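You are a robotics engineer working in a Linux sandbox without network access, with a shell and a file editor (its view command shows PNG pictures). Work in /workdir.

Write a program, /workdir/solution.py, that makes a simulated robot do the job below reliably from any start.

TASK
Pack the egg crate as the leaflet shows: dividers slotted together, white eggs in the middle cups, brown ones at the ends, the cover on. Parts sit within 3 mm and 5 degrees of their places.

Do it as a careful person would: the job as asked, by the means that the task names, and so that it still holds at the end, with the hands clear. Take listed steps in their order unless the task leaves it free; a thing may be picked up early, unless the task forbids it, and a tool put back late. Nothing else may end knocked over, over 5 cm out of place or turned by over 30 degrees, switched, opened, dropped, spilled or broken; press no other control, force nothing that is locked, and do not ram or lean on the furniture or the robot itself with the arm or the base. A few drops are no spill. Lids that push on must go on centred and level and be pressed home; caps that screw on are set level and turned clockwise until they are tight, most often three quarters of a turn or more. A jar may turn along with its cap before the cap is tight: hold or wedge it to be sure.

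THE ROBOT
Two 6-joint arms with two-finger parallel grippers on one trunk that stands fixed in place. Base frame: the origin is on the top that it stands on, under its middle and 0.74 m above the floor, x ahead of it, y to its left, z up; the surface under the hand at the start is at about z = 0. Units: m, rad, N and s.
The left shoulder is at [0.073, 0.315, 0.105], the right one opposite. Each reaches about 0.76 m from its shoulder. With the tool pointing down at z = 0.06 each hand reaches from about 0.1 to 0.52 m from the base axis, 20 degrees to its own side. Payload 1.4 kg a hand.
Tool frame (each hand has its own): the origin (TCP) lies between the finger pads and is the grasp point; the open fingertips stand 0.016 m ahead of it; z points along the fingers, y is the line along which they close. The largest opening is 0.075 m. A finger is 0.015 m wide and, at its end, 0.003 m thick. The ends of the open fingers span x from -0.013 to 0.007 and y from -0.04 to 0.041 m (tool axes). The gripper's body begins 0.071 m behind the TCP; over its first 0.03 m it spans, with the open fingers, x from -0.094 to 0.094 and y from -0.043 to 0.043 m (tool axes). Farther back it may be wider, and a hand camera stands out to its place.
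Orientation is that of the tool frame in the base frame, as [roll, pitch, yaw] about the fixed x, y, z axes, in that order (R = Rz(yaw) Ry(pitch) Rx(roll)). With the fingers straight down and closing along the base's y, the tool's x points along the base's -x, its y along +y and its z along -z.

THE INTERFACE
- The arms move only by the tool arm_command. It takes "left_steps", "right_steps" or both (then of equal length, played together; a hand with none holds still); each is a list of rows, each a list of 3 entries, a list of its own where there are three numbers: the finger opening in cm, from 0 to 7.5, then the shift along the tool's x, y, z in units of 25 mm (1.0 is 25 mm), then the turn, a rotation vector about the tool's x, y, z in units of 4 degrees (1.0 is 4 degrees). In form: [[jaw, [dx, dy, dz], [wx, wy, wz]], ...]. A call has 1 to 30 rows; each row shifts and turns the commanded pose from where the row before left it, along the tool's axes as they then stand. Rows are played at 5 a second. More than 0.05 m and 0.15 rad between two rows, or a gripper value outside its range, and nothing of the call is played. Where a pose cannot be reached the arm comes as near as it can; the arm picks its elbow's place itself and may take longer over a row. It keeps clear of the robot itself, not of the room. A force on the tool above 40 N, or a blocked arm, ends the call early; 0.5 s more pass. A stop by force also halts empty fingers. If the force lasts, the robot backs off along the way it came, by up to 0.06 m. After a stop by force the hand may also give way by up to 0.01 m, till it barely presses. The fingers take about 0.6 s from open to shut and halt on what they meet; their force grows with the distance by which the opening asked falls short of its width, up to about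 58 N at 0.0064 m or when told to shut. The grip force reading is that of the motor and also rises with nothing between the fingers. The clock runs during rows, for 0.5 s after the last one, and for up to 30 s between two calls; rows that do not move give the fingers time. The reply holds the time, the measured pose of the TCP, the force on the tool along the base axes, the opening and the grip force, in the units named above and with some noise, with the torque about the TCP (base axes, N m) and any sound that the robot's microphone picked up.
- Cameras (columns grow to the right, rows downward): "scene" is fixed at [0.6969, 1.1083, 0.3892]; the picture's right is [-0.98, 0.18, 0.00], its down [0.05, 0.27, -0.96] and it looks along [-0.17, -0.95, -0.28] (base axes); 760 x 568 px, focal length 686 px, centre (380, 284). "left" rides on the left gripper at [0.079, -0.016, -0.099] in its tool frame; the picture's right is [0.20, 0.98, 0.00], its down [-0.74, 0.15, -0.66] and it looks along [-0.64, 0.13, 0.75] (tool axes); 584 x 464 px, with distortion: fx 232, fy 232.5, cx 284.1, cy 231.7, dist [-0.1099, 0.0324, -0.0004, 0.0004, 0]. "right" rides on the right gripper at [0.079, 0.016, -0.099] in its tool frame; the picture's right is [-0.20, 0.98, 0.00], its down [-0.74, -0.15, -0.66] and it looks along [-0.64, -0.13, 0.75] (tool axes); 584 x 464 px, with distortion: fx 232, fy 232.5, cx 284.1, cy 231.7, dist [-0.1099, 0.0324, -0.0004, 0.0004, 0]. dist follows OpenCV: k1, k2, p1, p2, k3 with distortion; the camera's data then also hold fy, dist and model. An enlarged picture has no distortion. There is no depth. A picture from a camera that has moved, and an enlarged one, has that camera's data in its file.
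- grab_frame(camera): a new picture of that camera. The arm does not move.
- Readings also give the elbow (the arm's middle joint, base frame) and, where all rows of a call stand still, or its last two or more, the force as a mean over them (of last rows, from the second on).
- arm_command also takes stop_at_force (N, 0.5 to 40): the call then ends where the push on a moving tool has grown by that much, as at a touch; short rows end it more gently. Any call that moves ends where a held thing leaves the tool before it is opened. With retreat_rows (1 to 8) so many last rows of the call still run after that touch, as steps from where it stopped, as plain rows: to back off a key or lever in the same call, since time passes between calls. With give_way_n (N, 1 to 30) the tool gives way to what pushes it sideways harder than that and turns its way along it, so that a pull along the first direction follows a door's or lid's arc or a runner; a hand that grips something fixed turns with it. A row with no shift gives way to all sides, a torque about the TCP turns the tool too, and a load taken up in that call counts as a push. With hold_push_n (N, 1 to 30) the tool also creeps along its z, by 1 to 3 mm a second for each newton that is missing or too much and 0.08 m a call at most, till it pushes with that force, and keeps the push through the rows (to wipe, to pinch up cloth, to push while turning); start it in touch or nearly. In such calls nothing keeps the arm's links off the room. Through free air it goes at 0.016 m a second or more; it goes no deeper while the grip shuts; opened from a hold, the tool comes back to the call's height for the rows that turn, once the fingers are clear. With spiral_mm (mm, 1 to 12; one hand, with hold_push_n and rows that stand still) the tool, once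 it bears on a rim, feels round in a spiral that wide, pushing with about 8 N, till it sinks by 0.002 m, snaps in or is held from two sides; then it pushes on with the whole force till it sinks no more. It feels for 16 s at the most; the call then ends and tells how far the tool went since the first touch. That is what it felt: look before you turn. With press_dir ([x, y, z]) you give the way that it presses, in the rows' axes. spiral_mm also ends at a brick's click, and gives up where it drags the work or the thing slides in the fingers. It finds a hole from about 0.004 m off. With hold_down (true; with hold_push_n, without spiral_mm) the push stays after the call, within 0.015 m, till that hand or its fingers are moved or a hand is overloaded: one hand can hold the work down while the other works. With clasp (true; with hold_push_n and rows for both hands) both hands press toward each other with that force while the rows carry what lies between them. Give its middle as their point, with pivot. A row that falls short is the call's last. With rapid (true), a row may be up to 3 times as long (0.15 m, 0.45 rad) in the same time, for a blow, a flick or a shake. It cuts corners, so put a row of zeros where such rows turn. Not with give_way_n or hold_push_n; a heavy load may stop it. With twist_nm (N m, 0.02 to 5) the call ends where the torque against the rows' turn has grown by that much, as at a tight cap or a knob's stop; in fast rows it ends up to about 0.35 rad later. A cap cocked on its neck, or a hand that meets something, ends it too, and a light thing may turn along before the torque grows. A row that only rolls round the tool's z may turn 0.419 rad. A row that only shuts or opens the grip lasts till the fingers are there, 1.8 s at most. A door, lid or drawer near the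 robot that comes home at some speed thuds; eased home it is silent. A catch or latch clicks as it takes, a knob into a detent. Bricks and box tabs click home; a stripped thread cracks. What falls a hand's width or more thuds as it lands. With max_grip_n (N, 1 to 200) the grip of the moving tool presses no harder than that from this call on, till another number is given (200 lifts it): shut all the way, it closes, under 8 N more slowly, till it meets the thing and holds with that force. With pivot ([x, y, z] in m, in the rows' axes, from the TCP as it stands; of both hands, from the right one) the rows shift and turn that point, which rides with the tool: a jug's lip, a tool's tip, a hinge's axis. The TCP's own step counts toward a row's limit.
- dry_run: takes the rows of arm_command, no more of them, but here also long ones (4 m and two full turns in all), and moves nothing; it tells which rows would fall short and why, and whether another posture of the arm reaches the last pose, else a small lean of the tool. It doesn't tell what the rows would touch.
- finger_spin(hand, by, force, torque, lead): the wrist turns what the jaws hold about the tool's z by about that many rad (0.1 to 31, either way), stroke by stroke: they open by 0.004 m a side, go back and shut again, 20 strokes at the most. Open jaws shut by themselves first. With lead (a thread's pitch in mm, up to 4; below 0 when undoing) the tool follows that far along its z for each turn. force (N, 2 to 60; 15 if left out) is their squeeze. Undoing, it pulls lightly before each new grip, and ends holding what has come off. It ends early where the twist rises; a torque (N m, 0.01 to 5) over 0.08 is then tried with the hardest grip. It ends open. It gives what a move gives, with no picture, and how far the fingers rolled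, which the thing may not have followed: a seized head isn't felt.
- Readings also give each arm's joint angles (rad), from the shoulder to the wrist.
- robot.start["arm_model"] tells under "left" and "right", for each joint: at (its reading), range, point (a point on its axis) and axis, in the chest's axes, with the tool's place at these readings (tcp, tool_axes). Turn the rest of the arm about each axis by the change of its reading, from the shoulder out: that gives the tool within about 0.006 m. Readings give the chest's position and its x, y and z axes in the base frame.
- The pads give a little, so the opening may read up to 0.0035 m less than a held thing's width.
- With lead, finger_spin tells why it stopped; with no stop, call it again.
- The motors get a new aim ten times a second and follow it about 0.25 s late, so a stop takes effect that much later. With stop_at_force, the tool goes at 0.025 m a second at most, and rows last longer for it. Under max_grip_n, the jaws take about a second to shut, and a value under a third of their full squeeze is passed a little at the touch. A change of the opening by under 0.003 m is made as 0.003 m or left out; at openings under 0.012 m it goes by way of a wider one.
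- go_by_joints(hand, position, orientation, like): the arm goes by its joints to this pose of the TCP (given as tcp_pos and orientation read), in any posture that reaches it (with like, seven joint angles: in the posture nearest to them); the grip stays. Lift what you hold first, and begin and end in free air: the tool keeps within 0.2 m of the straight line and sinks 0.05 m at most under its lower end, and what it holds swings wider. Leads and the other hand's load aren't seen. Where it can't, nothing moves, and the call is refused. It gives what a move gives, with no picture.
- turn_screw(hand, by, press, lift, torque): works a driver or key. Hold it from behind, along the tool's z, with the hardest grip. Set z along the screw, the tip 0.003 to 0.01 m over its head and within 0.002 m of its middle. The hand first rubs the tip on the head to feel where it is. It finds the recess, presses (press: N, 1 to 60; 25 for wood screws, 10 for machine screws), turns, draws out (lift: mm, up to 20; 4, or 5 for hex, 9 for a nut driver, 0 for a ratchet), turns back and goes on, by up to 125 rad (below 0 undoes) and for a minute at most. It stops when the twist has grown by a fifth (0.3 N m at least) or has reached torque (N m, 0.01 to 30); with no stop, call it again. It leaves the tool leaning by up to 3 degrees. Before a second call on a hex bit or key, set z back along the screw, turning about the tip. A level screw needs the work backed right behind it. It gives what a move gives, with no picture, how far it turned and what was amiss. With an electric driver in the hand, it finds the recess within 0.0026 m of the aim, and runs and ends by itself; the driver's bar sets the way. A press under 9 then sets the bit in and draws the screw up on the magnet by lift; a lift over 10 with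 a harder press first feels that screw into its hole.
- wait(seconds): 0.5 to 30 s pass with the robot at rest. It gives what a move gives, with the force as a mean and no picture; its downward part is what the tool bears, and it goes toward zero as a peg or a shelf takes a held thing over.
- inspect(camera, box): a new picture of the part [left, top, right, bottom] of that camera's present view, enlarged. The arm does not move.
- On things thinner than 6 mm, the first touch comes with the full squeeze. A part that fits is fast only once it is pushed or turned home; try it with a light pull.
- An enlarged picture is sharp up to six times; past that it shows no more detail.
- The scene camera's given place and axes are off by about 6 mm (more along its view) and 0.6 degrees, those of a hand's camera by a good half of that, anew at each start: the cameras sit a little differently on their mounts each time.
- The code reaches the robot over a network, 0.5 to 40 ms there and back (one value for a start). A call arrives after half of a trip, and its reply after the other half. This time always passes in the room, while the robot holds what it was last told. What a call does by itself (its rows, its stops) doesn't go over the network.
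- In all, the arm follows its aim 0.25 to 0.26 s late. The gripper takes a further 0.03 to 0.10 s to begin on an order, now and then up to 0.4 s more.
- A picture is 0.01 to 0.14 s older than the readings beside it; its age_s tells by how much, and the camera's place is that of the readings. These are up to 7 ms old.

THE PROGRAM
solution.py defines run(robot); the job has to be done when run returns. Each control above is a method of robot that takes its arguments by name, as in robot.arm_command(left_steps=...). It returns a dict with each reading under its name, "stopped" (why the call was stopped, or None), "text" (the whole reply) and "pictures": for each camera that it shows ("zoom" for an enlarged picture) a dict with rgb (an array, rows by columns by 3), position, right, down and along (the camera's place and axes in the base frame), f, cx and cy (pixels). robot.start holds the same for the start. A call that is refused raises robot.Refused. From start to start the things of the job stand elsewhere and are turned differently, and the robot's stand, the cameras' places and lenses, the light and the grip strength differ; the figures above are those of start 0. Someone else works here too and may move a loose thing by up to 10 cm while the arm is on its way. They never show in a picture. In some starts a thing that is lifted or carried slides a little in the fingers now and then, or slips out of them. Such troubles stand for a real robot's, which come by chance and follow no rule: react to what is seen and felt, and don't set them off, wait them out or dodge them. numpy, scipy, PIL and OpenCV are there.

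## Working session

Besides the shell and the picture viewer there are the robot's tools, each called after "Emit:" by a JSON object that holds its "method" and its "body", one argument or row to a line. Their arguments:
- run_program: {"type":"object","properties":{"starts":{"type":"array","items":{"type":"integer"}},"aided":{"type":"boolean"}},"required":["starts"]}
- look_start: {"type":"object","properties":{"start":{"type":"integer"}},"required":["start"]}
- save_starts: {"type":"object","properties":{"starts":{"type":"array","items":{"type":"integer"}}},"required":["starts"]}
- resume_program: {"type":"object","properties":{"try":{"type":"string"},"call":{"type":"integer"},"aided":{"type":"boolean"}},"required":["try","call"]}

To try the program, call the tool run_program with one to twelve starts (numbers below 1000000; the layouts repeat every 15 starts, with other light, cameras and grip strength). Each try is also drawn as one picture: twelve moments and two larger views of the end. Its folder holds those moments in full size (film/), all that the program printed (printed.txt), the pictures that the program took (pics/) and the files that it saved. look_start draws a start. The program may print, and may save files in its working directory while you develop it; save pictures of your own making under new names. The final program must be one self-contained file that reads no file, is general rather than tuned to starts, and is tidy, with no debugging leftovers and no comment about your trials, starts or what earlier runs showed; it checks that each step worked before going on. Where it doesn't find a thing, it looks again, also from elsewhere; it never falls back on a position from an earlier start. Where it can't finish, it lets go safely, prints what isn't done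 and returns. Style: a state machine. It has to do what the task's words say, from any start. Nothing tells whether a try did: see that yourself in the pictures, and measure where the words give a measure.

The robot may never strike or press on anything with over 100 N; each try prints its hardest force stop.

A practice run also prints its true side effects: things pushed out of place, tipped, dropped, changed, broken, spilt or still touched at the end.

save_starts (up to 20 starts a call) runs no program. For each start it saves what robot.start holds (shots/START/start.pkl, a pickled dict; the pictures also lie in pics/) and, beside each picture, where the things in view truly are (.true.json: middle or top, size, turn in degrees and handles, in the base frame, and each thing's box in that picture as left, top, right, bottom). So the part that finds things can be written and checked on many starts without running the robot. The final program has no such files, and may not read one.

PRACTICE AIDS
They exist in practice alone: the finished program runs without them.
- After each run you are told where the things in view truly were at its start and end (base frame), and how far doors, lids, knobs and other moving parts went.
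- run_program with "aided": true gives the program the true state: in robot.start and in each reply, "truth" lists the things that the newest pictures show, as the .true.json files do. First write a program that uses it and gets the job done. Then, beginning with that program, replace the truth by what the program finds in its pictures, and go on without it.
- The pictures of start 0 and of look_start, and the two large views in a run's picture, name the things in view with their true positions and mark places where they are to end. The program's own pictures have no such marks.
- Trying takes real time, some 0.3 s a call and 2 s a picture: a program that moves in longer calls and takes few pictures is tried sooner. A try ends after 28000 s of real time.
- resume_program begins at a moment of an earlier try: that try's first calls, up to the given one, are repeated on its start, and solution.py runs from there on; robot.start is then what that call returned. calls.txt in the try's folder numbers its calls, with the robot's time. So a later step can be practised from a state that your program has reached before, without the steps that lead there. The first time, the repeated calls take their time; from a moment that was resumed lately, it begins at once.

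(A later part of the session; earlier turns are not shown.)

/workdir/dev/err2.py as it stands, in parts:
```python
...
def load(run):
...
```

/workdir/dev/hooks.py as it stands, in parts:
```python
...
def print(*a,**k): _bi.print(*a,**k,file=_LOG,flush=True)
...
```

```bash
cd /workdir && cat dev/t36.py && cat dev/exp22.py && cat runs/080_start108/log.txt | tail -60
```

```text
exec(open('/workdir/dev/fake.py').read())
import builtins
w=fake_world(3,2); J=Job.__new__(Job); J.world=w; J.planner=P=Planner(w); J.survey=Survey(w)
B=w.named('brown'); e=B[0]
for b,xy in zip(B[1:],((0.211,0.015),(0.211,0.125),(0.156,0.07))):
    c=min(w.cups,key=lambda c:np.linalg.norm(c.T[:2,3]-xy)); w.seat(b,c,c.offset)
e.put(Table,pose(turn(Z*-45*DEG)@turn(Y*84*DEG),mm(30,-159,21.3)),resting(1e-3,.01))
for arm in w.arms:
    for h in HANDLINGS['brown']:
        c=P.pick_costs(arm,e,e.T,h); tools=e.T@h.turns@h.holds[:,None]
        ok=np.argwhere(np.isfinite(c)); builtins.print(arm.name,hname(h),len(ok))
        for i,j in sorted(ok,key=lambda ij:c[tuple(ij)])[:8]:
            T=tools[i,j]; q=arm.joints(T)
            builtins.print(f'   c{c[i,j]:.2f} z',T[:3,2].round(2),'x',T[:3,0].round(2),'q',q.round(2),f'out {outreach(q)*1e3:.0f} own {arm.own_room(T[None],h.opening)[0]*1e3:.0f} plinth {arm.clearance(T[None],h.opening,PLINTHS,table=False)[0]*1e3:.0f}')
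for k in range(8):
    p=J.plan_for(e); builtins.print(show(p)); 
    if p: p.arm.refused.append(e.T@p.hold)
SAVE[:]=[0]; VERB[0]=0
import re
def _body(robot):
    J=Job(robot); w=J.world; P=J.planner
    J.search()
    e=min(w.named('brown'),key=lambda e:np.linalg.norm(e.at-(0.03,-0.159,0.02)))
    if e in J.survey.strays: J.scout.examine(e)
    print('EGG',e.at*1e3,e.T[:3,2])
    L,R=w.arms
    for arm in (R,L):
        o=w.other(arm)
        J.scout.raise_arm(o,o.side*60*DEG); J.scout.raise_arm(arm,-arm.side*(50 if arm is R else 60)*DEG)
        for h in HANDLINGS['brown']:
            c=P.pick_costs(arm,e,e.T,h); tools=e.T@h.turns@h.holds[:,None]
            ok=sorted(np.argwhere(np.isfinite(c)),key=lambda ij:c[tuple(ij)])[:8]
            for i,j in ok:
                T=tools[i,j]; arm.jaw=h.opening
                hs=(120,55,40,27,15,8,4,0,-3)
                aims=[arm.read_for(arm.hovering(T,x*MM)[0]) for x in hs]
                q0,q1=inverse_kinematics(arm.read,arm.side),inverse_kinematics(aims[0],arm.side)
                pre=list(forward_kinematics(np.linspace(q0,q1,9)[1:-1],arm.side)[0])
                try: t=robot.dry_run(**arm.rows(pre+aims))['text']
                except Exception as x: t=str(x)
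                q=arm.joints(T)
                print(f'DRY {arm.name} {[k for k,v in globals().items() if v is h and k.startswith("BY")][0]} c{c[i,j]:.2f} z{T[:3,2]} x{T[:3,0]} out {outreach(q)*1e3:.0f} own {arm.own_room(T[None],h.opening)[0]*1e3:.0f} plinth {arm.clearance(T[None],h.opening,PLINTHS,table=False)[0]*1e3:.0f} ::',t.replace('\n',' ')[:230])
run=dev_run(_body)
     refined v19 left brown at [  34.33 -158.11   21.74] s1.00 n64 axis [0.72 0.68 0.12]
     refined v19 left brown at [  34.25 -158.25   21.55] s1.00 n64 axis [0.72 0.68 0.12]
     refined v19 left brown at [  35.09 -156.43   23.55] s0.92 n59 axis [0.71 0.69 0.13]
     refined v19 left brown at [  37.66 -159.91   20.25] s0.16 n10 axis [-0.46  0.82  0.34]
     refined v19 left brown at [  35.91 -161.52   16.13] s0.39 n25 axis [-0.56  0.35  0.75]
     refined v19 left brown at [  39.32 -152.75   23.68] s1.00 n38 axis [-0.56 -0.71 -0.44]
     refined v19 left brown at [  36.46 -155.67   24.52] s0.14 n9 axis [-0.02 -1.    0.03]
     refined v19 left brown at [  39.4  -151.37   24.57] s0.12 n8 axis [ 0.63 -0.75  0.21]
     refined v20 left brown at [  31.31 -162.63   14.71] s0.22 n14 axis [-0.06  0.11  0.99]
     refined v20 left brown at [  34.49 -160.89   20.65] s0.86 n55 axis [0.73 0.68 0.11]
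     refined v20 left brown at [  34.5  -160.83   20.65] s0.89 n57 axis [0.73 0.67 0.1 ]
     refined v20 left brown at [  34.5  -160.85   20.65] s0.86 n55 axis [0.73 0.68 0.1 ]
     refined v20 left brown at [  32.09 -164.65   16.61] s0.12 n8 axis [-0.3   0.84  0.45]
     refined v20 left brown at [  38.31 -156.73   21.48] s0.17 n11 axis [-0.25  0.49  0.83]
     refined v20 left brown at [  42.56 -154.78   24.3 ] s0.92 n23 axis [-0.63 -0.72 -0.3 ]
     refined v20 left brown at [  34.01 -158.19   19.83] s0.16 n10 axis [-0.05 -1.   -0.04]
     refined v20 left brown at [  37.95 -157.04   20.54] s0.72 n46 axis [0.72 0.2  0.66]
EGG [  40.77 -155.99   23.09] [-0.63 -0.72 -0.3 ]
   !! right hand would fall short row 11, 12, 13, 14, 15, 16 (row 11: the arm would meet the robot's body; short by 0.012 m and 0.0 rad; no clear posture reaches the last pose from here)
DRY right BY_SHELL c4.36 z[ 0.38  0.05 -0.92] x[-0.63 -0.72 -0.3 ] out 172 own 60 plinth -5 :: right hand would fall short: row 11, 12, 13, 14, 15, 16 (row 11: the arm would meet the robot's body; short by 0.012 m and 0.0 rad; no clear posture reaches the last pose from here)
   !! right hand would fall short row 11, 12, 13, 14, 15, 16 (row 11: the arm would meet the robot's body; short by 0.014 m and 0.0 rad; no clear posture reaches the last pose from here)
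DRY right BY_SHELL c6.10 z[ 0.49  0.17 -0.86] x[-0.55 -0.7  -0.45] out 161 own 52 plinth -7 :: right hand would fall short: row 11, 12, 13, 14, 15, 16 (row 11: the arm would meet the robot's body; short by 0.014 m and 0.0 rad; no clear posture reaches the last pose from here)
   !! right hand would fall short row 11, 12, 13, 14, 15, 16 (row 11: the arm would meet the robot's body; short by 0.01 m and 0.0 rad; no clear posture reaches the last pose from here)
DRY right BY_SHELL c6.24 z[ 0.15 -0.2  -0.97] x[ 0.72  0.69 -0.04] out 165 own 54 plinth -7 :: right hand would fall short: row 11, 12, 13, 14, 15, 16 (row 11: the arm would meet the robot's body; short by 0.01 m and 0.0 rad; no clear posture reaches the last pose from here)
   !! right hand would fall short row 10, 11, 12, 13, 14, 15, 16 (row 10: the arm would meet the robot's body; short by 0.008 m and 0.0 rad; no clear posture reaches the last pose from here)
DRY right BY_SHELL c6.50 z[ 0.2   0.22 -0.95] x[-0.63 -0.72 -0.3 ] out 133 own 33 plinth -7 :: right hand would fall short: row 10, 11, 12, 13, 14, 15, 16 (row 10: the arm would meet the robot's body; short by 0.008 m and 0.0 rad; no clear posture reaches the last pose from here)
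   !! right hand would fall short row 4, 5, 6, 7, 8, 9, 11, 12, 13, 14, 15, 16 (row 4: joint 4 at its end (1 is at the shoulder); short by 0.01 m and 0.052 rad; no clear posture reaches the last pose from here)
DRY right BY_SHELL c7.71 z[ 0.58  0.29 -0.76] x[-0.46 -0.66 -0.6 ] out 155 own 48 plinth -9 :: right hand would fall short: row 4, 5, 6, 7, 8, 9, 11, 12, 13, 14, 15, 16 (row 4: joint 4 at its end (1 is at the shoulder); short by 0.01 m and 0.052 rad; no clear posture reaches the last pose from here)
   !! right hand would fall short row 11, 12, 13, 14, 15, 16 (row 11: the arm would meet the robot's body; short by 0.01 m and 0.0 rad; no clear posture reaches the last pose from here)
DRY right BY_SHELL c7.76 z[ 0.27 -0.08 -0.96] x[0.68 0.72 0.13] out 157 own 46 plinth -10 :: right hand would fall short: row 11, 12, 13, 14, 15, 16 (row 11: the arm would meet the robot's body; short by 0.01 m and 0.0 rad; no clear posture reaches the last pose from here)
   !! right hand would fall short row 10, 11, 12, 13, 14, 15, 16 (row 10: the arm would meet the robot's body; short by 0.01 m and 0.0 rad; no clear posture reaches the last pose from here)
DRY right BY_SHELL c8.58 z[ 0.3   0.35 -0.89] x[-0.58 -0.67 -0.46] out 118 own 26 plinth -10 :: right hand would fall short: row 10, 11, 12, 13, 14, 15, 16 (row 10: the arm would meet the robot's body; short by 0.01 m and 0.0 rad; no clear posture reaches the last pose from here)
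   !! right hand would fall short row 10, 11, 12, 13, 14, 15, 16 (row 10: the arm would meet the robot's body; short by 0.015 m and 0.0 rad; no clear posture reaches the last pose from here)
DRY right BY_SHELL c10.84 z[-0.01  0.39 -0.92] x[-0.63 -0.72 -0.3 ] out 102 own 1 plinth -15 :: right hand would fall short: row 10, 11, 12, 13, 14, 15, 16 (row 10: the arm would meet the robot's body; short by 0.015 m and 0.0 rad; no clear posture reaches the last pose from here)
   !! right hand would fall short row 11, 12, 13, 14, 15, 16 (row 11: the arm would meet the robot's body; short by 0.012 m and 0.0 rad; no clear posture reaches the last pose from here)
DRY right BY_SHELL_TIGHTLY c2.61 z[ 0.38  0.05 -0.92] x[-0.63 -0.72 -0.3 ] out 172 own 64 plinth -2 :: right hand would fall short: row 11, 12, 13, 14, 15, 16 (row 11: the arm would meet the robot's body; short by 0.012 m and 0.0 rad; no clear posture reaches the last pose from here)
   !! right hand would fall short row 9, 10, 11, 12, 13, 14, 15, 16 (row 9: the arm would meet the robot's body; short by 0.006 m and 0.052 rad; no clear posture reaches the last pose from here)
DRY right BY_SHELL_TIGHTLY c2.89 z[ 0.55 -0.13 -0.83] x[-0.63 -0.72 -0.3 ] out 212 own 88 plinth 2 :: right hand would fall short: row 9, 10, 11, 12, 13, 14, 15, 16 (row 9: the arm would meet the robot's body; short by 0.006 m and 0.052 rad; no clear posture reaches the last pose from here)
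   !! right hand would fall short row 5, 6, 7, 8, 9, 11, 12, 13, 14, 15, 16 (row 5: joint 4 at its end (1 is at the shoulder); short by 0.009 m and 0.035 rad; no clear posture reaches the last pose from here)
DRY right BY_SHELL_TIGHTLY c3.25 z[ 0.65 -0.01 -0.76] x[-0.52 -0.73 -0.44] out 204 own 82 plinth -0 :: right hand would fall short: row 5, 6, 7, 8, 9, 11, 12, 13, 14, 15, 16 (row 5: joint 4 at its end (1 is at the shoulder); short by 0.009 m and 0.035 rad; no clear posture reaches the last pose from here)
   !! right hand would fall short row 8, 12, 13, 14, 15, 16 (row 8: joint 4 at its end (1 is at the shoulder); short by 0.013 m and 0.244 rad; no clear posture reaches the last pose from here)
DRY right BY_SHELL_TIGHTLY c3.27 z[ 0.3  -0.37 -0.88] x[ 0.78  0.63 -0.  ] out 207 own 87 plinth -2 :: right hand would fall short: row 8, 12, 13, 14, 15, 16 (row 8: joint 4 at its end (1 is at the shoulder); short by 0.013 m and 0.244 rad; no clear posture reaches the last pose from here)
   !! right hand would fall short row 7, 8, 9, 10, 11, 12, 13, 14, 15, 16 (row 7: joint 4 at its end (1 is at the shoulder); short by 0.01 m and 0.192 rad; no clear posture reaches the last pose from here)
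DRY right BY_SHELL_TIGHTLY c3.41 z[ 0.16 -0.48 -0.86] x[ 0.82  0.56 -0.16] out 216 own 93 plinth 2 :: right hand would fall short: row 7, 8, 9, 10, 11, 12, 13, 14, 15, 16 (row 7: joint 4 at its end (1 is at the shoulder); short by 0.01 m and 0.192 rad; no clear posture reaches the last pose from here)
   !! right hand would fall short row 11, 12, 13, 14, 15, 16 (row 11: the arm would meet the robot's body; short by 0.014 m and 0.0 rad; no clear posture reaches the last pose from here)
DRY right BY_SHELL_TIGHTLY c4.36 z[ 0.49  0.17 -0.86] x[-0.55 -0.7  -0.45] out 161 own 55 plinth -4 :: right hand would fall short: row 11, 12, 13, 14, 15, 16 (row 11: the arm would meet the robot's body; short by 0.014 m and 0.0 rad; no clear posture reaches the last pose from here)
   !! right hand would fall short row 5, 6, 7, 8, 9, 13, 14, 15, 16 (row 5: joint 4 at its end (1 is at the shoulder); short by 0.016 m and 0.367 rad; no clear posture reaches the last pose from here)
DRY right BY_SHELL_TIGHTLY c4.57 z[ 0.55 -0.43 -0.72] x[0.73 0.66 0.18] out 238 own 103 plinth -0 :: right hand would fall short: row 5, 6, 7, 8, 9, 13, 14, 15, 16 (row 5: joint 4 at its end (1 is at the shoulder); short by 0.016 m and 0.367 rad; no clear posture reaches the last pose from here)
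   !! right hand would fall short row 3, 4, 5, 6, 7, 8, 9, 11, 12, 13, 14, 15, 16 (row 3: joint 4 at its end (1 is at the shoulder); short by 0.007 m and 0.017 rad; no clear posture reaches the last pose from here)
DRY right BY_SHELL_TIGHTLY c4.57 z[ 0.73  0.12 -0.67] x[-0.4  -0.72 -0.56] out 198 own 77 plinth -3 :: right hand would fall short: row 3, 4, 5, 6, 7, 8, 9, 11, 12, 13, 14, 15, 16 (row 3: joint 4 at its end (1 is at the shoulder); short by 0.007 m and 0.017 rad; no clear posture reaches the last pose from here)
   !! left hand would fall short row 8, 9, 10, 11, 12, 13, 14, 15, 16 (row 8: the arm would meet the other arm; short by 0.046 m and 0.157 rad; no clear posture reaches the last pose from here; it does with the tool turned by [-0.524, 0.052, 0.052] rad about the base axes)
DRY left BY_SHELL c3.95 z[-0.11 -0.43 -0.9 ] x[ 0.73  0.58 -0.36] out 405 own 251 plinth -3 :: left hand would fall short: row 8, 9, 10, 11, 12, 13, 14, 15, 16 (row 8: the arm would meet the other arm; short by 0.046 m and 0.157 rad; no clear posture reaches the last pose from here; it does with the tool turned by [-0.524, 
   !! left hand would fall short row 8, 9, 10, 11, 12, 13, 14, 15, 16 (row 8: the arm would meet the other arm; short by 0.046 m and 0.157 rad; no clear posture reaches the last pose from here; it does with the tool turned by [-0.524, 0.052, 0.052] rad about the base axes)
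DRY left BY_SHELL_TIGHTLY c2.32 z[-0.11 -0.43 -0.9 ] x[ 0.73  0.58 -0.36] out 405 own 251 plinth 0 :: left hand would fall short: row 8, 9, 10, 11, 12, 13, 14, 15, 16 (row 8: the arm would meet the other arm; short by 0.046 m and 0.157 rad; no clear posture reaches the last pose from here; it does with the tool turned by [-0.524, 
   !! left hand would fall short row 13, 14, 15, 16 (row 13: the arm would meet the robot's body; short by 0.01 m and 0.0 rad; no clear posture reaches the last pose from here)
DRY left BY_SHELL_TIGHTLY c2.36 z[ 0.02 -0.57 -0.82] x[ 0.83  0.47 -0.3 ] out 380 own 255 plinth 3 :: left hand would fall short: row 13, 14, 15, 16 (row 13: the arm would meet the robot's body; short by 0.01 m and 0.0 rad; no clear posture reaches the last pose from here)
   !! left hand would fall short row 8, 9, 10, 11, 12, 13, 14, 15, 16 (row 8: the arm would meet the other arm; short by 0.052 m and 0.175 rad; no clear posture reaches the last pose from here)
DRY left BY_SHELL_TIGHTLY c2.56 z[ 0.16 -0.48 -0.86] x[ 0.82  0.56 -0.16] out 403 own 256 plinth 2 :: left hand would fall short: row 8, 9, 10, 11, 12, 13, 14, 15, 16 (row 8: the arm would meet the other arm; short by 0.052 m and 0.175 rad; no clear posture reaches the last pose from here)
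   !! left hand would fall short row 7, 8, 9, 10, 11, 12, 13, 14, 15, 16 (row 7: the arm would meet the other arm; short by 0.025 m and 0.087 rad; no clear posture reaches the last pose from here)
DRY left BY_SHELL_TIGHTLY c4.33 z[ 0.02 -0.32 -0.95] x[ 0.73  0.65 -0.2 ] out 428 own 241 plinth -3 :: left hand would fall short: row 7, 8, 9, 10, 11, 12, 13, 14, 15, 16 (row 7: the arm would meet the other arm; short by 0.025 m and 0.087 rad; no clear posture reaches the last pose from here)
```

```bash
cd /workdir && python3 - <<'E'
import json,glob
for s in (3,18,33,48,63,78,93,108,138,153):
    seen={}
    for f in glob.glob(f'shots/{s}/pics/*.true.json'):
        d=json.load(open(f))
        things=d if isinstance(d,list) else d.get('things',d)
        for t in (things if isinstance(things,list) else things.values()):
            seen[t.get('name')]=t
    out=[]
    for k,t in seen.items():
        p=t.get('middle') or t.get('top')
        if p and abs(p[0])<0.16 and 'egg' in k: out.append((k,[round(x*1e3) for x in p],t.get('turn_deg',t.get('turn'))))
    print(s,len(seen),out)
E
cat src/14_job.py
```

```text
3 7 []
18 7 []
33 7 []
48 7 []
63 7 []
78 7 []
93 7 []
108 7 []
138 7 []
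153 7 []


# ---------------------------------------------------------------- the job

# The setbacks and the seconds allowed since a thing last reached its goal.
MOST_SETBACKS, PATIENCE = 16, 900
MOST_STEPS, MOST_RESEATS = 300, 12


class Job:
    """The state machine: each state is a method that returns the next state."""

    def __init__(self, robot):
        self.world = World(robot)
        self.survey, self.planner = Survey(self.world), Planner(self.world)
        self.scout = Scout(self.world, self.survey)
        self.hands = Hands(self.world, self.survey, self.scout)
        self.plan, self.arm, self.unfound, self.inspected = None, None, None, False
        self.setbacks, self.reseats, self.last_success = 0, 0, self.world.time

    def run(self):
        state = self.search
        for step in itertools.count():
            try:
                state = state()
            except (Setback, self.world.robot.Refused, np.linalg.LinAlgError) as trouble:
                print(f"Setback: {trouble}.")
                self.setbacks += 1
                state = None if state == self.retire else self.recover
            if state is None:
                return self.report()
            if state == self.choose and self.stalled() or self.setbacks > 2 * MOST_SETBACKS or step > MOST_STEPS:
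                state = self.retire

    def stalled(self):
        return self.setbacks > MOST_SETBACKS or self.world.time > self.last_success + PATIENCE

    def open_goals(self):
        return [goal for goal in self.world.goals if not self.fills(self.world.occupant(goal), goal)]

    def strays(self):
        return [egg for egg in self.world.named(*EGGS) if egg in self.survey.strays]

    def fills(self, thing, goal):
        return thing is not None and goal in self.world.goals and thing.name == goal.kind

    def free(self, places, thing, cost=0.0):
        """Those of the places that are empty and take this thing, each with a cost."""
        kinds = (thing.name, "egg") if thing.name in EGGS else (thing.name,)
        return [(place, cost) for place in places if place.kind in kinds and self.world.occupant(place) is None]

    def plan_for(self, thing):
        """A plan that takes a thing to its goal, or to a rest from which it gets there more easily."""
        world, planner, goals = self.world, self.planner, self.free(self.world.goals, thing)
        plan = planner.direct(thing, goals)
        if plan and (plan.cost < EASY or thing.name not in EGGS):
            return plan
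        rests = self.free(world.cups + world.slots, thing) + (goals if thing.name in EGGS else [])
        if thing is world.cover and planner.can_take(thing):
            rests = planner.table_spots(self.scout.views_toward(thing))
        return cheapest([plan, planner.by_way_of(thing, rests, goals)])

    # ---- states

    def search(self):
        """Looks about until every thing is found, or there is nowhere left to look from."""
        for view in self.scout.views(self.arm):
            self.survey.take_in(view)
            if not self.survey.missing():
                break
        self.unfound = self.survey.missing()
        for thing in self.world.named(*DIVIDERS):
            self.judge(thing)
        return self.choose

    def choose(self):
        """Decides on the next thing to move, in the leaflet's order."""
        world, goals = self.world, self.open_goals()
        if not goals:
            return self.retire
        if self.survey.missing() != self.unfound:
            return self.search
        if self.arm and self.arm.load:
            return self.put
        if world.cover.fallen and world.covered():
            return self.uncover
        if not world.crate.known:
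            self.unfound = None
            raise Setback("the crate isn't found")
        kind = goals[0].kind
        if kind == "cover" and not self.inspected:
            return self.inspect
        if kind in EGGS and self.strays():
            return self.examine
        things = [thing for thing in world.named(*(EGG_COUNT if kind in EGGS else [kind]))
                  if thing.known and not self.fills(thing, thing.place)]
        things.sort(key=lambda thing: (thing.holder is not world.crate, thing.name != "white", thing.place is not None))
        for thing in things:
            self.plan = self.plan_for(thing)
            if self.plan:
                return self.take
        if kind == "cover" and things:
            return self.drag
        self.unfound = None
        self.survey.strays.update(things)
        raise Setback(f"no {kind} one can be brought to its place")

    def examine(self):
        """Finds out how an egg rests that isn't where it was put."""
        egg = self.strays()[0]
        self.scout.examine(egg)
        self.judge(egg)
        return self.choose

    def take(self):
        """Picks the planned thing up; a hold that fails is less likely to be chosen again."""
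        self.arm = self.plan.arm
        try:
            self.hands.take(self.plan)
        except Setback:
            self.planner.failed.append(self.plan.thing.T @ self.plan.hold)
            raise
        return self.put

    def put(self):
        """Puts the load in its planned place, or in another if it has come to lie otherwise in the hand."""
        world, arm, handling, load = self.world, self.arm, self.plan.handling, self.arm.load
        places = [(self.plan.place, 0.0)]
        if self.plan.place in world.goals:
            places += self.free(world.goals, load, cost=2.0)
        places += self.free(world.cups + world.slots, load, cost=6.0)
        seat = self.planner.seat(arm, handling, [entry for entry in places if entry[0].holder.known])
        if seat is None:
            self.planner.failed.append(self.plan.origin @ self.plan.hold)
            self.hands.put_back(self.plan)
            raise Setback(f"there is no way to put the {load.name} one in")
        self.inspected &= load is world.cover
        self.hands.put(self.plan, *seat)
        self.judge(load)
        if self.fills(load, load.place):
            self.setbacks, self.last_success = 0, world.time
        return self.choose

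    def judge(self, thing):
        """Takes a thing's place from it if it doesn't sit well there, so that it is put in anew."""
        if thing.place in self.world.goals and not sits(thing, thing.place) and self.reseats < MOST_RESEATS:
            print(f"The {thing.name} one doesn't sit well.")
            thing.place, self.reseats = None, self.reseats + 1

    def uncover(self):
        """Sets a fallen cover aside, so that what lies under it can be looked over."""
        cover = self.world.cover
        spots = self.planner.table_spots(self.scout.views_toward(cover))
        self.plan = self.planner.by_way_of(cover, spots, self.free(self.world.goals, cover))
        if self.plan is None:
            cover.found = False
            raise Setback("the cover can't be taken off the crate")
        return self.take

    def drag(self):
        """Draws the cover nearer, since no hand can take it where it stands."""
        self.arm, hook, pull = self.planner.pull()
        self.hands.drag(self.arm, hook, pull)
        return self.choose

    def inspect(self):
        """Looks the packed crate over from two sides before the cover goes on."""
        world, crate = self.world, self.world.crate
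        for egg in world.named(*EGGS):
            egg.loosen(about(spread(0.0, 4 * DEG), -EGG_PIVOT))
        for self.arm in self.scout.visit(crate, crate.at + Z * 38 * MM, 2):
            self.hands.look(self.arm.camera, crate, *world.contents(crate), enlarge=True, dim=False)
        for thing in world.contents(crate):
            self.judge(thing)
        self.inspected = True
        return self.choose

    def recover(self):
        """Finds out what the hand still holds and gets it clear."""
        backed = [arm for arm in self.world.arms if arm.back_off()]
        arm = self.arm
        if arm is not None:
            if arm.load and not self.hands.holds(arm, self.plan.handling):
                arm.load.lose()
                arm.load, self.inspected = None, False
            if arm not in backed:
                self.hands.get_clear(arm)
        return self.choose

    def retire(self):
        """Leaves the hands empty and clear."""
        if self.arm is not None:
            if self.arm.load:
                self.hands.put_back(self.plan)
            self.scout.raise_arm(self.arm)

    def report(self):
        world, left = self.world, [goal.kind for goal in self.open_goals()]
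        if self.reseats == MOST_RESEATS:
            left += [part.name for part in world.contents(world.crate) if part.place and not sits(part, part.place)]
        print(f"Not done: {', '.join(left)} not in place." if left else "The crate is packed.")


def run(robot):
    Job(robot).run()
```

```bash
cd /workdir && cat src/13_hands.py; grep -n "PLINTHS" -A4 src/0*.py | head -60
```

```text
# ---------------------------------------------------------------- taking and putting

# How a thing may lie in the fingers when they have shut, and how it may slide later; about the TCP.
GRIPPED = {"flat": spread(mm(1, 0.3, 1), degrees(0.6, 0.7, 0.3)), "round": spread(mm(1, 0.5, 1), 2 * DEG)}
SLID = {"flat": spread(mm(4, 0.3, 4), degrees(1, 5, 0.4)), "round": spread(mm(4, 0.5, 4), 8 * DEG)}
KNOCKED, TILTED = spread(mm(3, 3, 4), 6 * DEG), spread(1 * MM, 8 * DEG)
JOSTLED = resting(1 * MM, 0.3 * DEG)
# The height over its seat at which a thing may first touch, and how widely it feels round when blocked.
ENTRY = {"long": 19 * MM, "short": 26 * MM, "cover": 20 * MM}
DITHER = {"long": (1 * MM, 0.9 * MM, 0.55 * DEG), "short": (1 * MM, 0.9 * MM, 0.9 * DEG),
          "cover": (6 * MM, 6 * MM, 2 * DEG)}
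# The angle to the line of sight at which a divider shows well enough.
FACING = 35 * DEG
# Multiples of these numbers fill a box evenly.
STRIDES = np.array([0.8192, 0.671, 0.5497])
PECKS = (0, 0, 0.2, 0.4, 0.6, 0.8, 1, 0.5, 1, 1)
OVER_THE_EGGS, COVER_RADIUS = 95 * MM, 105 * MM
RIM, PUSH, BEARING = WALL_Z - FLOOR_Z, 3.5 * MM, 1.8


def build(thing):
    return "round" if thing.name in EGGS else "flat"


def slide(load):
    """How a thing may have slid in the fingers, along the base axes."""
    return turned(about(SLID[build(load)], load.offset[:3, 3]), load.holder.T)


def misfit(thing, place):
    """The distance and the angle by which a thing is off a place."""
    off = inv(place.T) @ thing.T
    spin = 0 if thing.name in EGGS else abs(math.remainder(yaw_of(off), math.pi))
    return np.linalg.norm(off[:3, 3]), max(angle(off[:3, 2], Z), spin)


def sits(thing, place):
    distance, tilt = misfit(thing, place)
    return distance < 2.6 * MM and tilt < 3.5 * DEG


class Hands:
    """Takes things up and puts them down, looking as it goes."""

    def __init__(self, world, survey, scout):
        self.world, self.survey, self.scout = world, survey, scout
        self.pecks = 0

    def look(self, camera, *things, enlarge=False, dim=True):
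        """A new view, with these things measured; it is a setback if one has gone, or doesn't show in good light."""
        world, things = self.world, [thing for thing in things if thing is not Table]
        view = world.picture(camera, Body(Group([thing.body() for thing in things]), np.eye(4)) if enlarge else None)
        for thing in things:
            if thing in world.arms:
                world.observe(view, thing)
                continue
            if thing.holder in world.arms:
                world.observe(view, thing, 0.42, slide(thing))
                continue
            if thing in world.large and thing.holder is Table:
                seen = self.survey.follow(view, thing, dim)
            elif thing.name in DIVIDERS and thing.holder is world.crate:
                # Deep in its grooves it shows too little to be missed; only a clear fit counts.
                seen = world.observe(view, thing, 0.5, turned(ASKEW, thing.T)) or None
            elif thing.name in DIVIDERS:
                seen = world.observe(view, thing, 0.42, turned(ASKEW, thing.T))
                thing.found = seen is not False or dim
            else:
                seen = world.observe(view, thing, 0.35, KNOCKED)
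                thing.found = seen is not False or thing is world.cover
            if not thing.found or seen is False and not dim:
                raise Setback(f"the {thing.name} one isn't where it was")
        return view

    def check_colour(self, view, egg):
        """From close by, an egg may show that its colour was mistaken."""
        colour, sure = egg_colour(view, egg.at, table_colour(view, 0.1))
        if sure and colour != egg.name:
            egg.name = colour
            raise Setback(f"the egg turns out to be {colour}")

    def glance(self, egg):
        """Adds the scene camera's view of an egg, whose tilt toward the hand's camera hardly shows in that."""
        world = self.world
        world.observe(world.picture(world.scene, egg.body()), egg, 0.6, TILTED)

    def show(self, arm, holder):
        """Lets the scene camera measure a large load, since the hand's camera sees only its near part.
        A divider is turned for that if it would show edge on."""
        world, load, start = self.world, arm.load, arm.T
        sight = load.at - world.scene.T[:3, 3]
        facing = math.remainder(yaw_of(load.T) - math.atan2(sight[1], sight[0]), math.pi)
        edge_on = load.name in DIVIDERS and abs(facing) < 0.75 * FACING
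        yaws = sorted((FACING - facing, -FACING - facing), key=abs) if edge_on else []
        goals = (nudged(load.T, np.r_[0, 0, 10 * MM, 0, 0, yaw]) @ inv(load.offset) for yaw in yaws)
        moved = any(arm.travel(arm.hovering(goal, 0.0)[0], world.obstacles(arm)) for goal in goals)
        if moved:
            self.look(arm.camera, holder)
        self.look(world.scene, holder, load, enlarge=True)
        world.observe(world.picture(arm.camera), load, 0.42)
        if moved:
            arm.move(start)

    def hover(self, arm, above, height, *things):
        """Goes to a height over a pose that goes with these things, and sees to it that it still does
        and that the robot would let the hand come down."""
        planned = above(height)
        if self.scout.reach(arm, planned):
            self.look(arm.camera, *things, dim=False)
            if distance_between(planned, above(height)) > 25 * MM:
                raise Setback("things have moved")
            if not arm.barred([arm.read_for(above(share * height)) for share in (1, 0.5, 0, -0.05)]):
                arm.settle(above(height), 3.5 * MM, 1.2 * DEG, 2)
                return
        arm.refused.append(above(0))
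        raise Setback(f"the {arm.name} arm finds no free way")

    def lift(self, arm, height):
        arm.move(arm.hovering(arm.T, height)[0], 12 * MM)

    def get_clear(self, arm):
        """Lifts the hand straight up if it or its load is down among the things."""
        wanting = OVER_THE_EGGS - underside(arm.load, arm.load.T) if arm.load is self.world.cover else 0.0
        if arm.at[2] < 0.12 or wanting > 15 * MM:
            self.lift(arm, max(50 * MM, wanting))

    def holds(self, arm, handling):
        return max(handling.width - 5 * MM, 0.4 * MM) < arm.width < handling.width + 4 * MM

    def take(self, plan):
        arm, thing, handling = plan.arm, plan.thing, plan.handling

        def above(height):
            return arm.hovering(thing.T @ plan.hold, height)[0]

        if thing.name in EGGS and angle(thing.T[:3, 2], Z) > 5 * DEG:
            self.glance(thing)
        arm.jaw = handling.opening
        self.hover(arm, above, handling.lift, arm, thing.holder, thing)
        arm.move(above(2 * MM))
        view = self.look(arm.camera, thing.holder, thing)
        if thing.name in EGGS:
            self.check_colour(view, thing)
        arm.settle(above(0), 1.2 * MM, 0.7 * DEG, 4)
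        # Shutting centres the thing, and squares it if it is flat.
        kept = (1, 0, 1, 0, 1, 0) if build(thing) == "flat" else (1, 0, 1, 1, 1, 1)
        off = gap(np.eye(4), inv(arm.T) @ above(0)) * kept
        in_hand = nudged(np.eye(4), off) @ inv(plan.hold)
        arm.grip(0, handling.force)
        if not self.holds(arm, handling):
            arm.grip(handling.opening)
            thing.loosen(turned(ASKEW, thing.T) if thing.name in DIVIDERS else KNOCKED)
            raise Setback(f"the grip on the {thing.name} one failed")
        thing.put(arm, in_hand, about(GRIPPED[build(thing)], in_hand[:3, 3]))
        arm.load, thing.fallen = thing, False
        self.lift(arm, handling.lift + 5 * MM)
        if not self.holds(arm, handling):
            raise Setback(f"the {thing.name} one slipped")
        self.look(arm.camera, thing)

    def put(self, plan, place, spin):
        """Puts the load in a place. Where it doesn't go in, the hand looks anew at how it holds it."""
        world, arm, load, handling, holder = self.world, plan.arm, plan.thing, plan.handling, place.holder
        entry = ENTRY.get(place.kind, 4 * MM)

        def above(height):
            return arm.hovering(place.T @ spin @ inv(load.offset), height, place.T[:3, 3])[0]

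        self.hover(arm, above, handling.lift_for(place), holder, *([load] if load.name in EGGS else []))
        if load.name in EGGS:
            self.glance(load)
        else:
            self.show(arm, holder)
        arm.move(above(entry + 5 * MM), 12 * MM)
        arm.settle(above(entry + 5 * MM), 1.5 * MM, 0.5 * DEG, 2)
        if place.kind in ENTRY:
            arm.swoop(arm.aim)
        self.look(arm.camera, holder, *([] if load.name in DIVIDERS else [load]))
        if not self.holds(arm, handling):
            raise Setback(f"the {load.name} one slipped")
        leeway = 15 * MM if holder is Table else 8 * MM
        if not (self.peck(arm, place, spin) if place.kind in ENTRY else self.set_down(arm, place.T @ spin, leeway)):
            self.lift(arm, handling.lift_for(place))
            load.loosen(slide(load))
            if holder is world.crate:
                holder.loosen(JOSTLED)
            raise Setback(f"the {load.name} one doesn't go in")
        arm.load = None
        world.seat(load, place, place.offset @ spin, placed=True)
        arm.grip(handling.release)
        self.lift(arm, handling.lift)
        self.look(arm.camera, holder, load)

    def put_back(self, plan):
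        """Sets the load down where it was taken, or else where it is."""
        arm = plan.arm
        arm.travel(arm.hovering(plan.origin @ inv(plan.thing.offset), plan.handling.lift)[0], self.world.obstacles(arm))
        self.set_down(arm, shifted(plan.thing.T, Z * (plan.origin[2, 3] - plan.thing.at[2])), 15 * MM, 40)
        arm.load, plan.thing.found = None, False
        arm.grip(plan.handling.opening)
        self.lift(arm, plan.handling.lift)

    def steer(self, arm, miss, drop):
        """The aim that corrects this much of the load's pose and lies so far under the hand."""
        load = arm.load
        aim = nudged(arm.aim, gap(arm.T, nudged(load.T, miss * (1, 1, 0, 1, 1, 1)) @ inv(load.offset)))
        aim[2, 3] = arm.read[2, 3] - drop
        return aim

    def set_down(self, arm, seat, leeway, steps=8):
        """Lowers the load until it bears lightly; tells whether that is within the leeway of its seat."""
        stalls = 0
        for _ in range(steps):
            before = arm.load.at[2]
            aim = self.steer(arm, 0.6 * gap(arm.load.T, seat), 6.5 * MM)
            arm.play([between(arm.aim, aim, 0.5), aim, aim])
            stalls = stalls + 1 if before - arm.load.at[2] < 1.2 * MM else 0
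            if stalls and arm.load.at[2] - seat[2, 3] < (4 * MM if stalls < 3 else leeway):
                arm.rise(3 * MM)
                return True
        return False

    def peck(self, arm, place, spin):
        """Brings the load down on a narrow seat. Where it is blocked, the hand looks how far off it is
        and comes down anew; the longer that fails, the wider it feels round."""
        world, load, aside = self.world, arm.load, np.eye(4)
        lag, gain = np.clip(arm.read[2, 3] - arm.aim[2, 3], 0, 5 * MM), np.full(6, 0.8)
        idle = arm.force[2]
        for width in PECKS:
            seat, before, self.pecks = place.T @ spin, aside, self.pecks + 1
            aside = flat(*(self.pecks * STRIDES % 1 * 2 - 1) * DITHER[load.name] * width)
            miss = gain * gap(load.T, seat @ before) + gap(seat @ before, seat @ aside)
            arm.swoop(self.steer(arm, miss, load.at[2] - seat[2, 3] - RIM + PUSH + lag))
            height = self.push_on(arm, seat @ aside, lag, idle)
            if height < 4 * MM:
                arm.rise(arm.read[2, 3] - arm.aim[2, 3] - lag)
                return True
            if height < RIM - PUSH:
                # One end has gone in alone, so the load has turned in the fingers.
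                break
            place.holder.loosen(JOSTLED / 9)
            world.observe(world.picture(arm.camera), place.holder, 0.3)
            gain = np.array([0.45, 0.45, 0, 0, 0, 0.7])
        return False

    def push_on(self, arm, seat, lag, idle):
        """Pushes the load down, lightly near the rim, until it stops and bears; tells its height over the seat.
        While the force stays near its idle reading, it is the joints' friction that holds the hand back."""
        before, height, extras = RIM, arm.load.at[2] - seat[2, 3], 0
        while height > -1 * MM:
            if before - height < 1.2 * MM:
                if arm.force[2] - idle > BEARING or extras == 2:
                    break
                extras += 1
            push = np.interp(height, (RIM / 3, RIM - PUSH), (3 * PUSH, PUSH)) + extras * 1.5 * MM
            aim = self.steer(arm, 0.4 * gap(arm.load.T, seat), push + lag)
            arm.play([shifted(aim, Z * push / 3), aim, aim])
            before, height = height, arm.load.at[2] - seat[2, 3]
        return height

    def drag(self, arm, hook, pull):
        """Sets the shut fingers into or on the cover's top and draws it nearer. It swings in behind them."""
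        cover = self.world.cover

        def above(height):
            return arm.hovering(cover.T @ hook, height)[0]

        arm.jaw = 0.0
        self.hover(arm, above, 40 * MM, cover)
        arm.move(above(18 * MM))
        self.look(arm.camera, cover)
        arm.settle(above(18 * MM), 1.5 * MM, 1 * DEG, 3)
        arm.move(above(0), 6 * MM)
        arm.settle(above(0), 2 * MM, 1.5 * DEG, 2)
        start, lever = arm.at, (apply(arm.T, Z * TIP) - cover.at) * (1, 1, 0)
        arm.shift(np.r_[pull, 0, 0, 0], 6 * MM)
        way = 0.85 * (arm.at - start) * (1, 1, 0)
        swung = np.cross(lever, way) / (lever @ lever + COVER_RADIUS ** 2)
        cover.put(Table, nudged(cover.T, np.r_[way - np.cross(swung, lever), swung]), resting(10 * MM, 6 * DEG))
        arm.shift(np.r_[-6 * MM * unit(pull), 0, 0, 0])
        self.lift(arm, 45 * MM)
        self.look(arm.camera, cover)
src/05_robot.py:138:PLINTHS = [Body(PLINTH, pose(p=shoulder(side) * (1, 1, 0))) for side in SIDES.values()]
src/05_robot.py-139-# The robot itself keeps its arms well apart; this is the room that each takes up when it stands aside.
src/05_robot.py-140-ARM_SPACING = 20 * MM
src/05_robot.py-141-PARKED = {side: limb(shoulder(side), shoulder(side) + Z * UPPER_ARM, 90 * MM) for side in SIDES.values()}
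```

```bash
cd /workdir && cat shots/108/pics/000_scene.true.json | head -c 1800; echo; sed -n 120,175p src/05_robot.py; grep -n "def own_room" -A22 src/07_arm.py; grep -n "def clearance" -A25 src/07_arm.py; grep -n "def barred" -A22 src/07_arm.py; grep -n "def examine" -A45 src/12_scout.py
```

```text
{"time_s": 0.0, "things": [{"name": "egg crate", "centre": [0.463, 0.164, 0.014], "size": [0.214, 0.154, 0.027], "yaw": 70.0, "tilt": 0, "foot_top_z": [0.0, 0.027], "box": [339, 290, 440, 354]}, {"name": "long divider", "centre": [0.583, 0.435, 0.019], "size": [0.183, 0.004, 0.026], "yaw": -135.0, "tilt": 0, "foot_top_z": [0.006, 0.032], "box": [292, 367, 376, 435]}, {"name": "short divider", "centre": [0.52, 0.499, 0.019], "size": [0.123, 0.004, 0.026], "yaw": -135.0, "tilt": 0, "foot_top_z": [0.006, 0.032], "box": [354, 394, 410, 449]}, {"name": "short divider", "centre": [0.552, 0.467, 0.019], "size": [0.123, 0.004, 0.026], "yaw": -135.0, "tilt": 0, "foot_top_z": [0.006, 0.032], "box": [330, 384, 386, 437]}, {"name": "brown hen egg", "centre": [0.211, 0.015, 0.038], "size": [0.043, 0.043, 0.057], "yaw": -135.0, "tilt": 0, "foot_top_z": [0.01, 0.066], "box": [487, 260, 507, 283]}, {"name": "white hen egg", "centre": [0.267, 0.07, 0.038], "size": [0.043, 0.043, 0.057], "yaw": -135.0, "tilt": 0, "foot_top_z": [0.01, 0.066], "box": [468, 271, 489, 294]}, {"name": "brown hen egg", "centre": [0.03, -0.159, 0.021], "size": [0.043, 0.043, 0.057], "yaw": -45.0, "tilt": 84, "foot_top_z": [-0.007, 0.049], "box": [537, 242, 555, 259]}, {"name": "brown hen egg", "centre": [0.211, 0.125, 0.038], "size": [0.043, 0.043, 0.057], "yaw": -135.0, "tilt": 0, "foot_top_z": [0.01, 0.066], "box": [501, 279, 523, 304]}, {"name": "white hen egg", "centre": [0.101, 0.015, 0.038], "size": [0.043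, 0.043, 0.057], "yaw": -135.0, "tilt": 0, "foot_top_z": [0.01, 0.066], "box": [535, 258, 555, 281]}, {"name": "brown hen egg", "centre": [0.156, 0.07, 0.038], "size": [0.043, 0.043, 0.057], "yaw": -135.0, "tilt": 0, "foot_top_z": [0.01, 0.066], "box": [519, 268, 540, 292]}, {"name": "crate cover", "cent
    points += itertools.product(np.linspace(-94, 14, 3) * MM, ys[::2] * 48 * MM, mm(-74, -98))
    points += itertools.product(mm(-124, -65, -4), mm(-42, 42), mm(-134, -200))
    points += itertools.product(mm(20, 50, 76, 94, 112), mm(-19, 0, 19) - side * 16 * MM, mm(-134, -92))
    return np.array(points)


def limb(a, b, radius):
    """An eight-sided bar from a to b."""
    ring = [(radius * math.cos(t), radius * math.sin(t)) for t in np.arange(8) * math.pi / 4]
    ends = (-0.6 * radius, np.linalg.norm(b - a) + 0.6 * radius)
    return Body(Shape().hull([(x, y, z) for x, y in ring for z in ends], HAND, 0), pose(swing(Z, b - a), a))


LIMB_RADIUS = 42 * MM
TRUNK = [limb(mm(0, 0, 0), mm(0, 0, 45), 53 * MM), limb(mm(0, 0, 70), mm(-170, 0, 540), 34 * MM)]
TRUNK += [limb(shoulder(side) * (1, 1, 0), shoulder(side), 59 * MM) for side in SIDES.values()]
# The robot keeps its hands out of about this room over the plate that each arm stands on.
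PLINTH = Shape().box(mm(-48, 48), mm(-113, 113), mm(-60, 56), HAND, 0)
PLINTHS = [Body(PLINTH, pose(p=shoulder(side) * (1, 1, 0))) for side in SIDES.values()]
# The robot itself keeps its arms well apart; this is the room that each takes up when it stands aside.
ARM_SPACING = 20 * MM
PARKED = {side: limb(shoulder(side), shoulder(side) + Z * UPPER_ARM, 90 * MM) for side in SIDES.values()}
252:    def own_room(self, tools, width):
253-        """For each true tool pose, how far the hand stays from the line through the arm's own base and upper arm."""
254-        corners = forward_kinematics(self.joints(tools), self.side)[1]
255-        points = apply_each(tools, hand_points(key_width(width), self.side)) - corners[:, :1]
256-        return np.linalg.norm(np.cross(points, unit(corners[:, 1:2] - corners[:, :1])), axis=-1).min(1)
257-
258-    def load_points(self):
259-        if self.load is not None:
260-            points = self.load.shape.points
261-            return apply(self.load.offset, points[::len(points) // 250 + 1])
262-
263-    def routes(self, start, goal):
264-        """Lists of postures that lead from one to the other, the short ones first."""
265-        def raised(q):
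266-            T = forward_kinematics(q, self.side)[0]
267-            lifted = [inverse_kinematics(shifted(T, Z * h), self.side) for h in mm(25, 50, 90)]
268-            return lifted + [q + (0, -up, fold, pitch, 0, 0) for up, fold, pitch in DETOURS]
269-
270-        def usable(postures):
271-            return [[]] + [[q] for q in postures if slack(q) > 0.02 and outreach(q) > LEAST_OUTREACH]
272-
273-        routes = [[start, *a, *b, goal] for a in usable(raised(start)) for b in usable(raised(goal))]
274-        routes += [[start, *a, goal] for a in usable(raised((start + goal) / 2))[1:]]
237:    def clearance(self, tools, width, bodies, load=None, cap=35 * MM, table=True):
238-        """For each true tool pose, how far the hand, the arm and these points of a load stay from the bodies."""
239-        points = hand_points(key_width(width), self.side)
240-        points = apply_each(tools, points if load is None else np.vstack([points, load]))
241-        corners = forward_kinematics(self.joints(tools), self.side)[1]
242-        forearm = [corners[:, 2:3] * k + corners[:, 3:4] * (1 - k) for k in (0.25, 0.5, 0.75)]
243-        arm = np.concatenate([corners[:, 1:], *forearm], 1)
244-        result = np.full(len(tools), cap)
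245-        if table:
246-            result = np.minimum(np.minimum(points[..., 2].min(1), arm[..., 2].min(1) - LIMB_RADIUS), cap)
247-        for body in bodies:
248-            result = np.minimum(result, body.distance(points, cap).min(1))
249-            result = np.minimum(result, body.distance(arm, cap + LIMB_RADIUS).min(1) - LIMB_RADIUS)
250-        return result
251-
252-    def own_room(self, tools, width):
253-        """For each true tool pose, how far the hand stays from the line through the arm's own base and upper arm."""
254-        corners = forward_kinematics(self.joints(tools), self.side)[1]
255-        points = apply_each(tools, hand_points(key_width(width), self.side)) - corners[:, :1]
256-        return np.linalg.norm(np.cross(points, unit(corners[:, 1:2] - corners[:, :1])), axis=-1).min(1)
257-
258-    def load_points(self):
259-        if self.load is not None:
260-            points = self.load.shape.points
261-            return apply(self.load.offset, points[::len(points) // 250 + 1])
262-
171:    def barred(self, aims):
172-        """Asks the robot whether it would halt on this way, to keep clear of itself."""
173-        return "would meet" in self.robot.dry_run(**self.rows(aims[::-(len(aims) // 30 + 1)][::-1]))["text"]
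174-
175-    def play(self, aims, **options):
176-        """Plays a row for each pose."""
177-        aims = self.playable(aims)
178-        for first in range(0, len(aims), 30):
179-            some = aims[first:first + 30]
180-            reply = self.robot.arm_command(**self.rows(some), **options)
181-            self.take(reply)
182-            reached = int(np.argmin([distance_between(aim, self.read) for aim in some]))
183-            self.aim, self.trail = some[-1], (self.trail + some[:reached + 1])[-40:]
184-            if reply["stopped"] or "out of reach" in reply["text"] or distance_between(self.aim, self.read) > 40 * MM:
185-                self.aim, self.halted = self.read, "left the tool" not in (reply["stopped"] or "")
186-                if self.halted:
187-                    self.refused.append(self.true_for(aims[-1]))
188-                raise Setback(f"the {self.name} arm stopped: {reply['stopped'] or 'it fell short'}")
189-
190-    def back_off(self):
191-        """Goes back a little along the way it came if something has halted it; tells whether it did."""
192-        way = [self.aim]
193-        while self.halted and self.trail and len(way) < 5:
111:    def examine(self, egg):
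112-        """Finds out from two sides how an egg rests, and in which cup if in any."""
113-        world, holder, views = self.world, egg.holder, 0
114-        guesses = Stance.all_at(egg.at, holder is not Table)
115-        for arm in self.visit(egg, egg.at, 2):
116-            if holder is not Table:
117-                self.survey.follow(world.picture(arm.camera), holder, dim=True)
118-            view, views = world.picture(arm.camera, Body(BALL, egg.T), 35 * MM), views + 1
119-            others, stray = world.occluders(view, egg), 9 * MM if holder is Table else 4 * MM
120-            for guess in guesses:
121-                guess.T = pose(guess.T[:3, :3], egg.at)
122-            guesses = [guess.refined(view, egg.shape, others, stray) for guess in guesses]
123-            best = max(guesses, key=lambda guess: guess.merit)
124-            egg.put(holder, inv(holder.T) @ best.T, turned(best.doubt + spread(mm(4, 4, 0), 2 * DEG), inv(holder.T)))
125-            if best.support < 0.45 * views:
126-                egg.found = False
127-                raise Setback(f"the {egg.name} egg isn't where it was")
128-        self.survey.strays.discard(egg)
129-        for cup in world.cups + world.goals:
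130-            if cup.holder is holder and cup.kind in EGGS and np.linalg.norm((cup.T[:3, 3] - egg.at)[:2]) < 14 * MM:
131-                axes = egg.offset[:3, :3]
132-                egg.put(holder, cup.offset @ leaning(axes), spread(1.5 * MM, 4 * DEG), cup)
```

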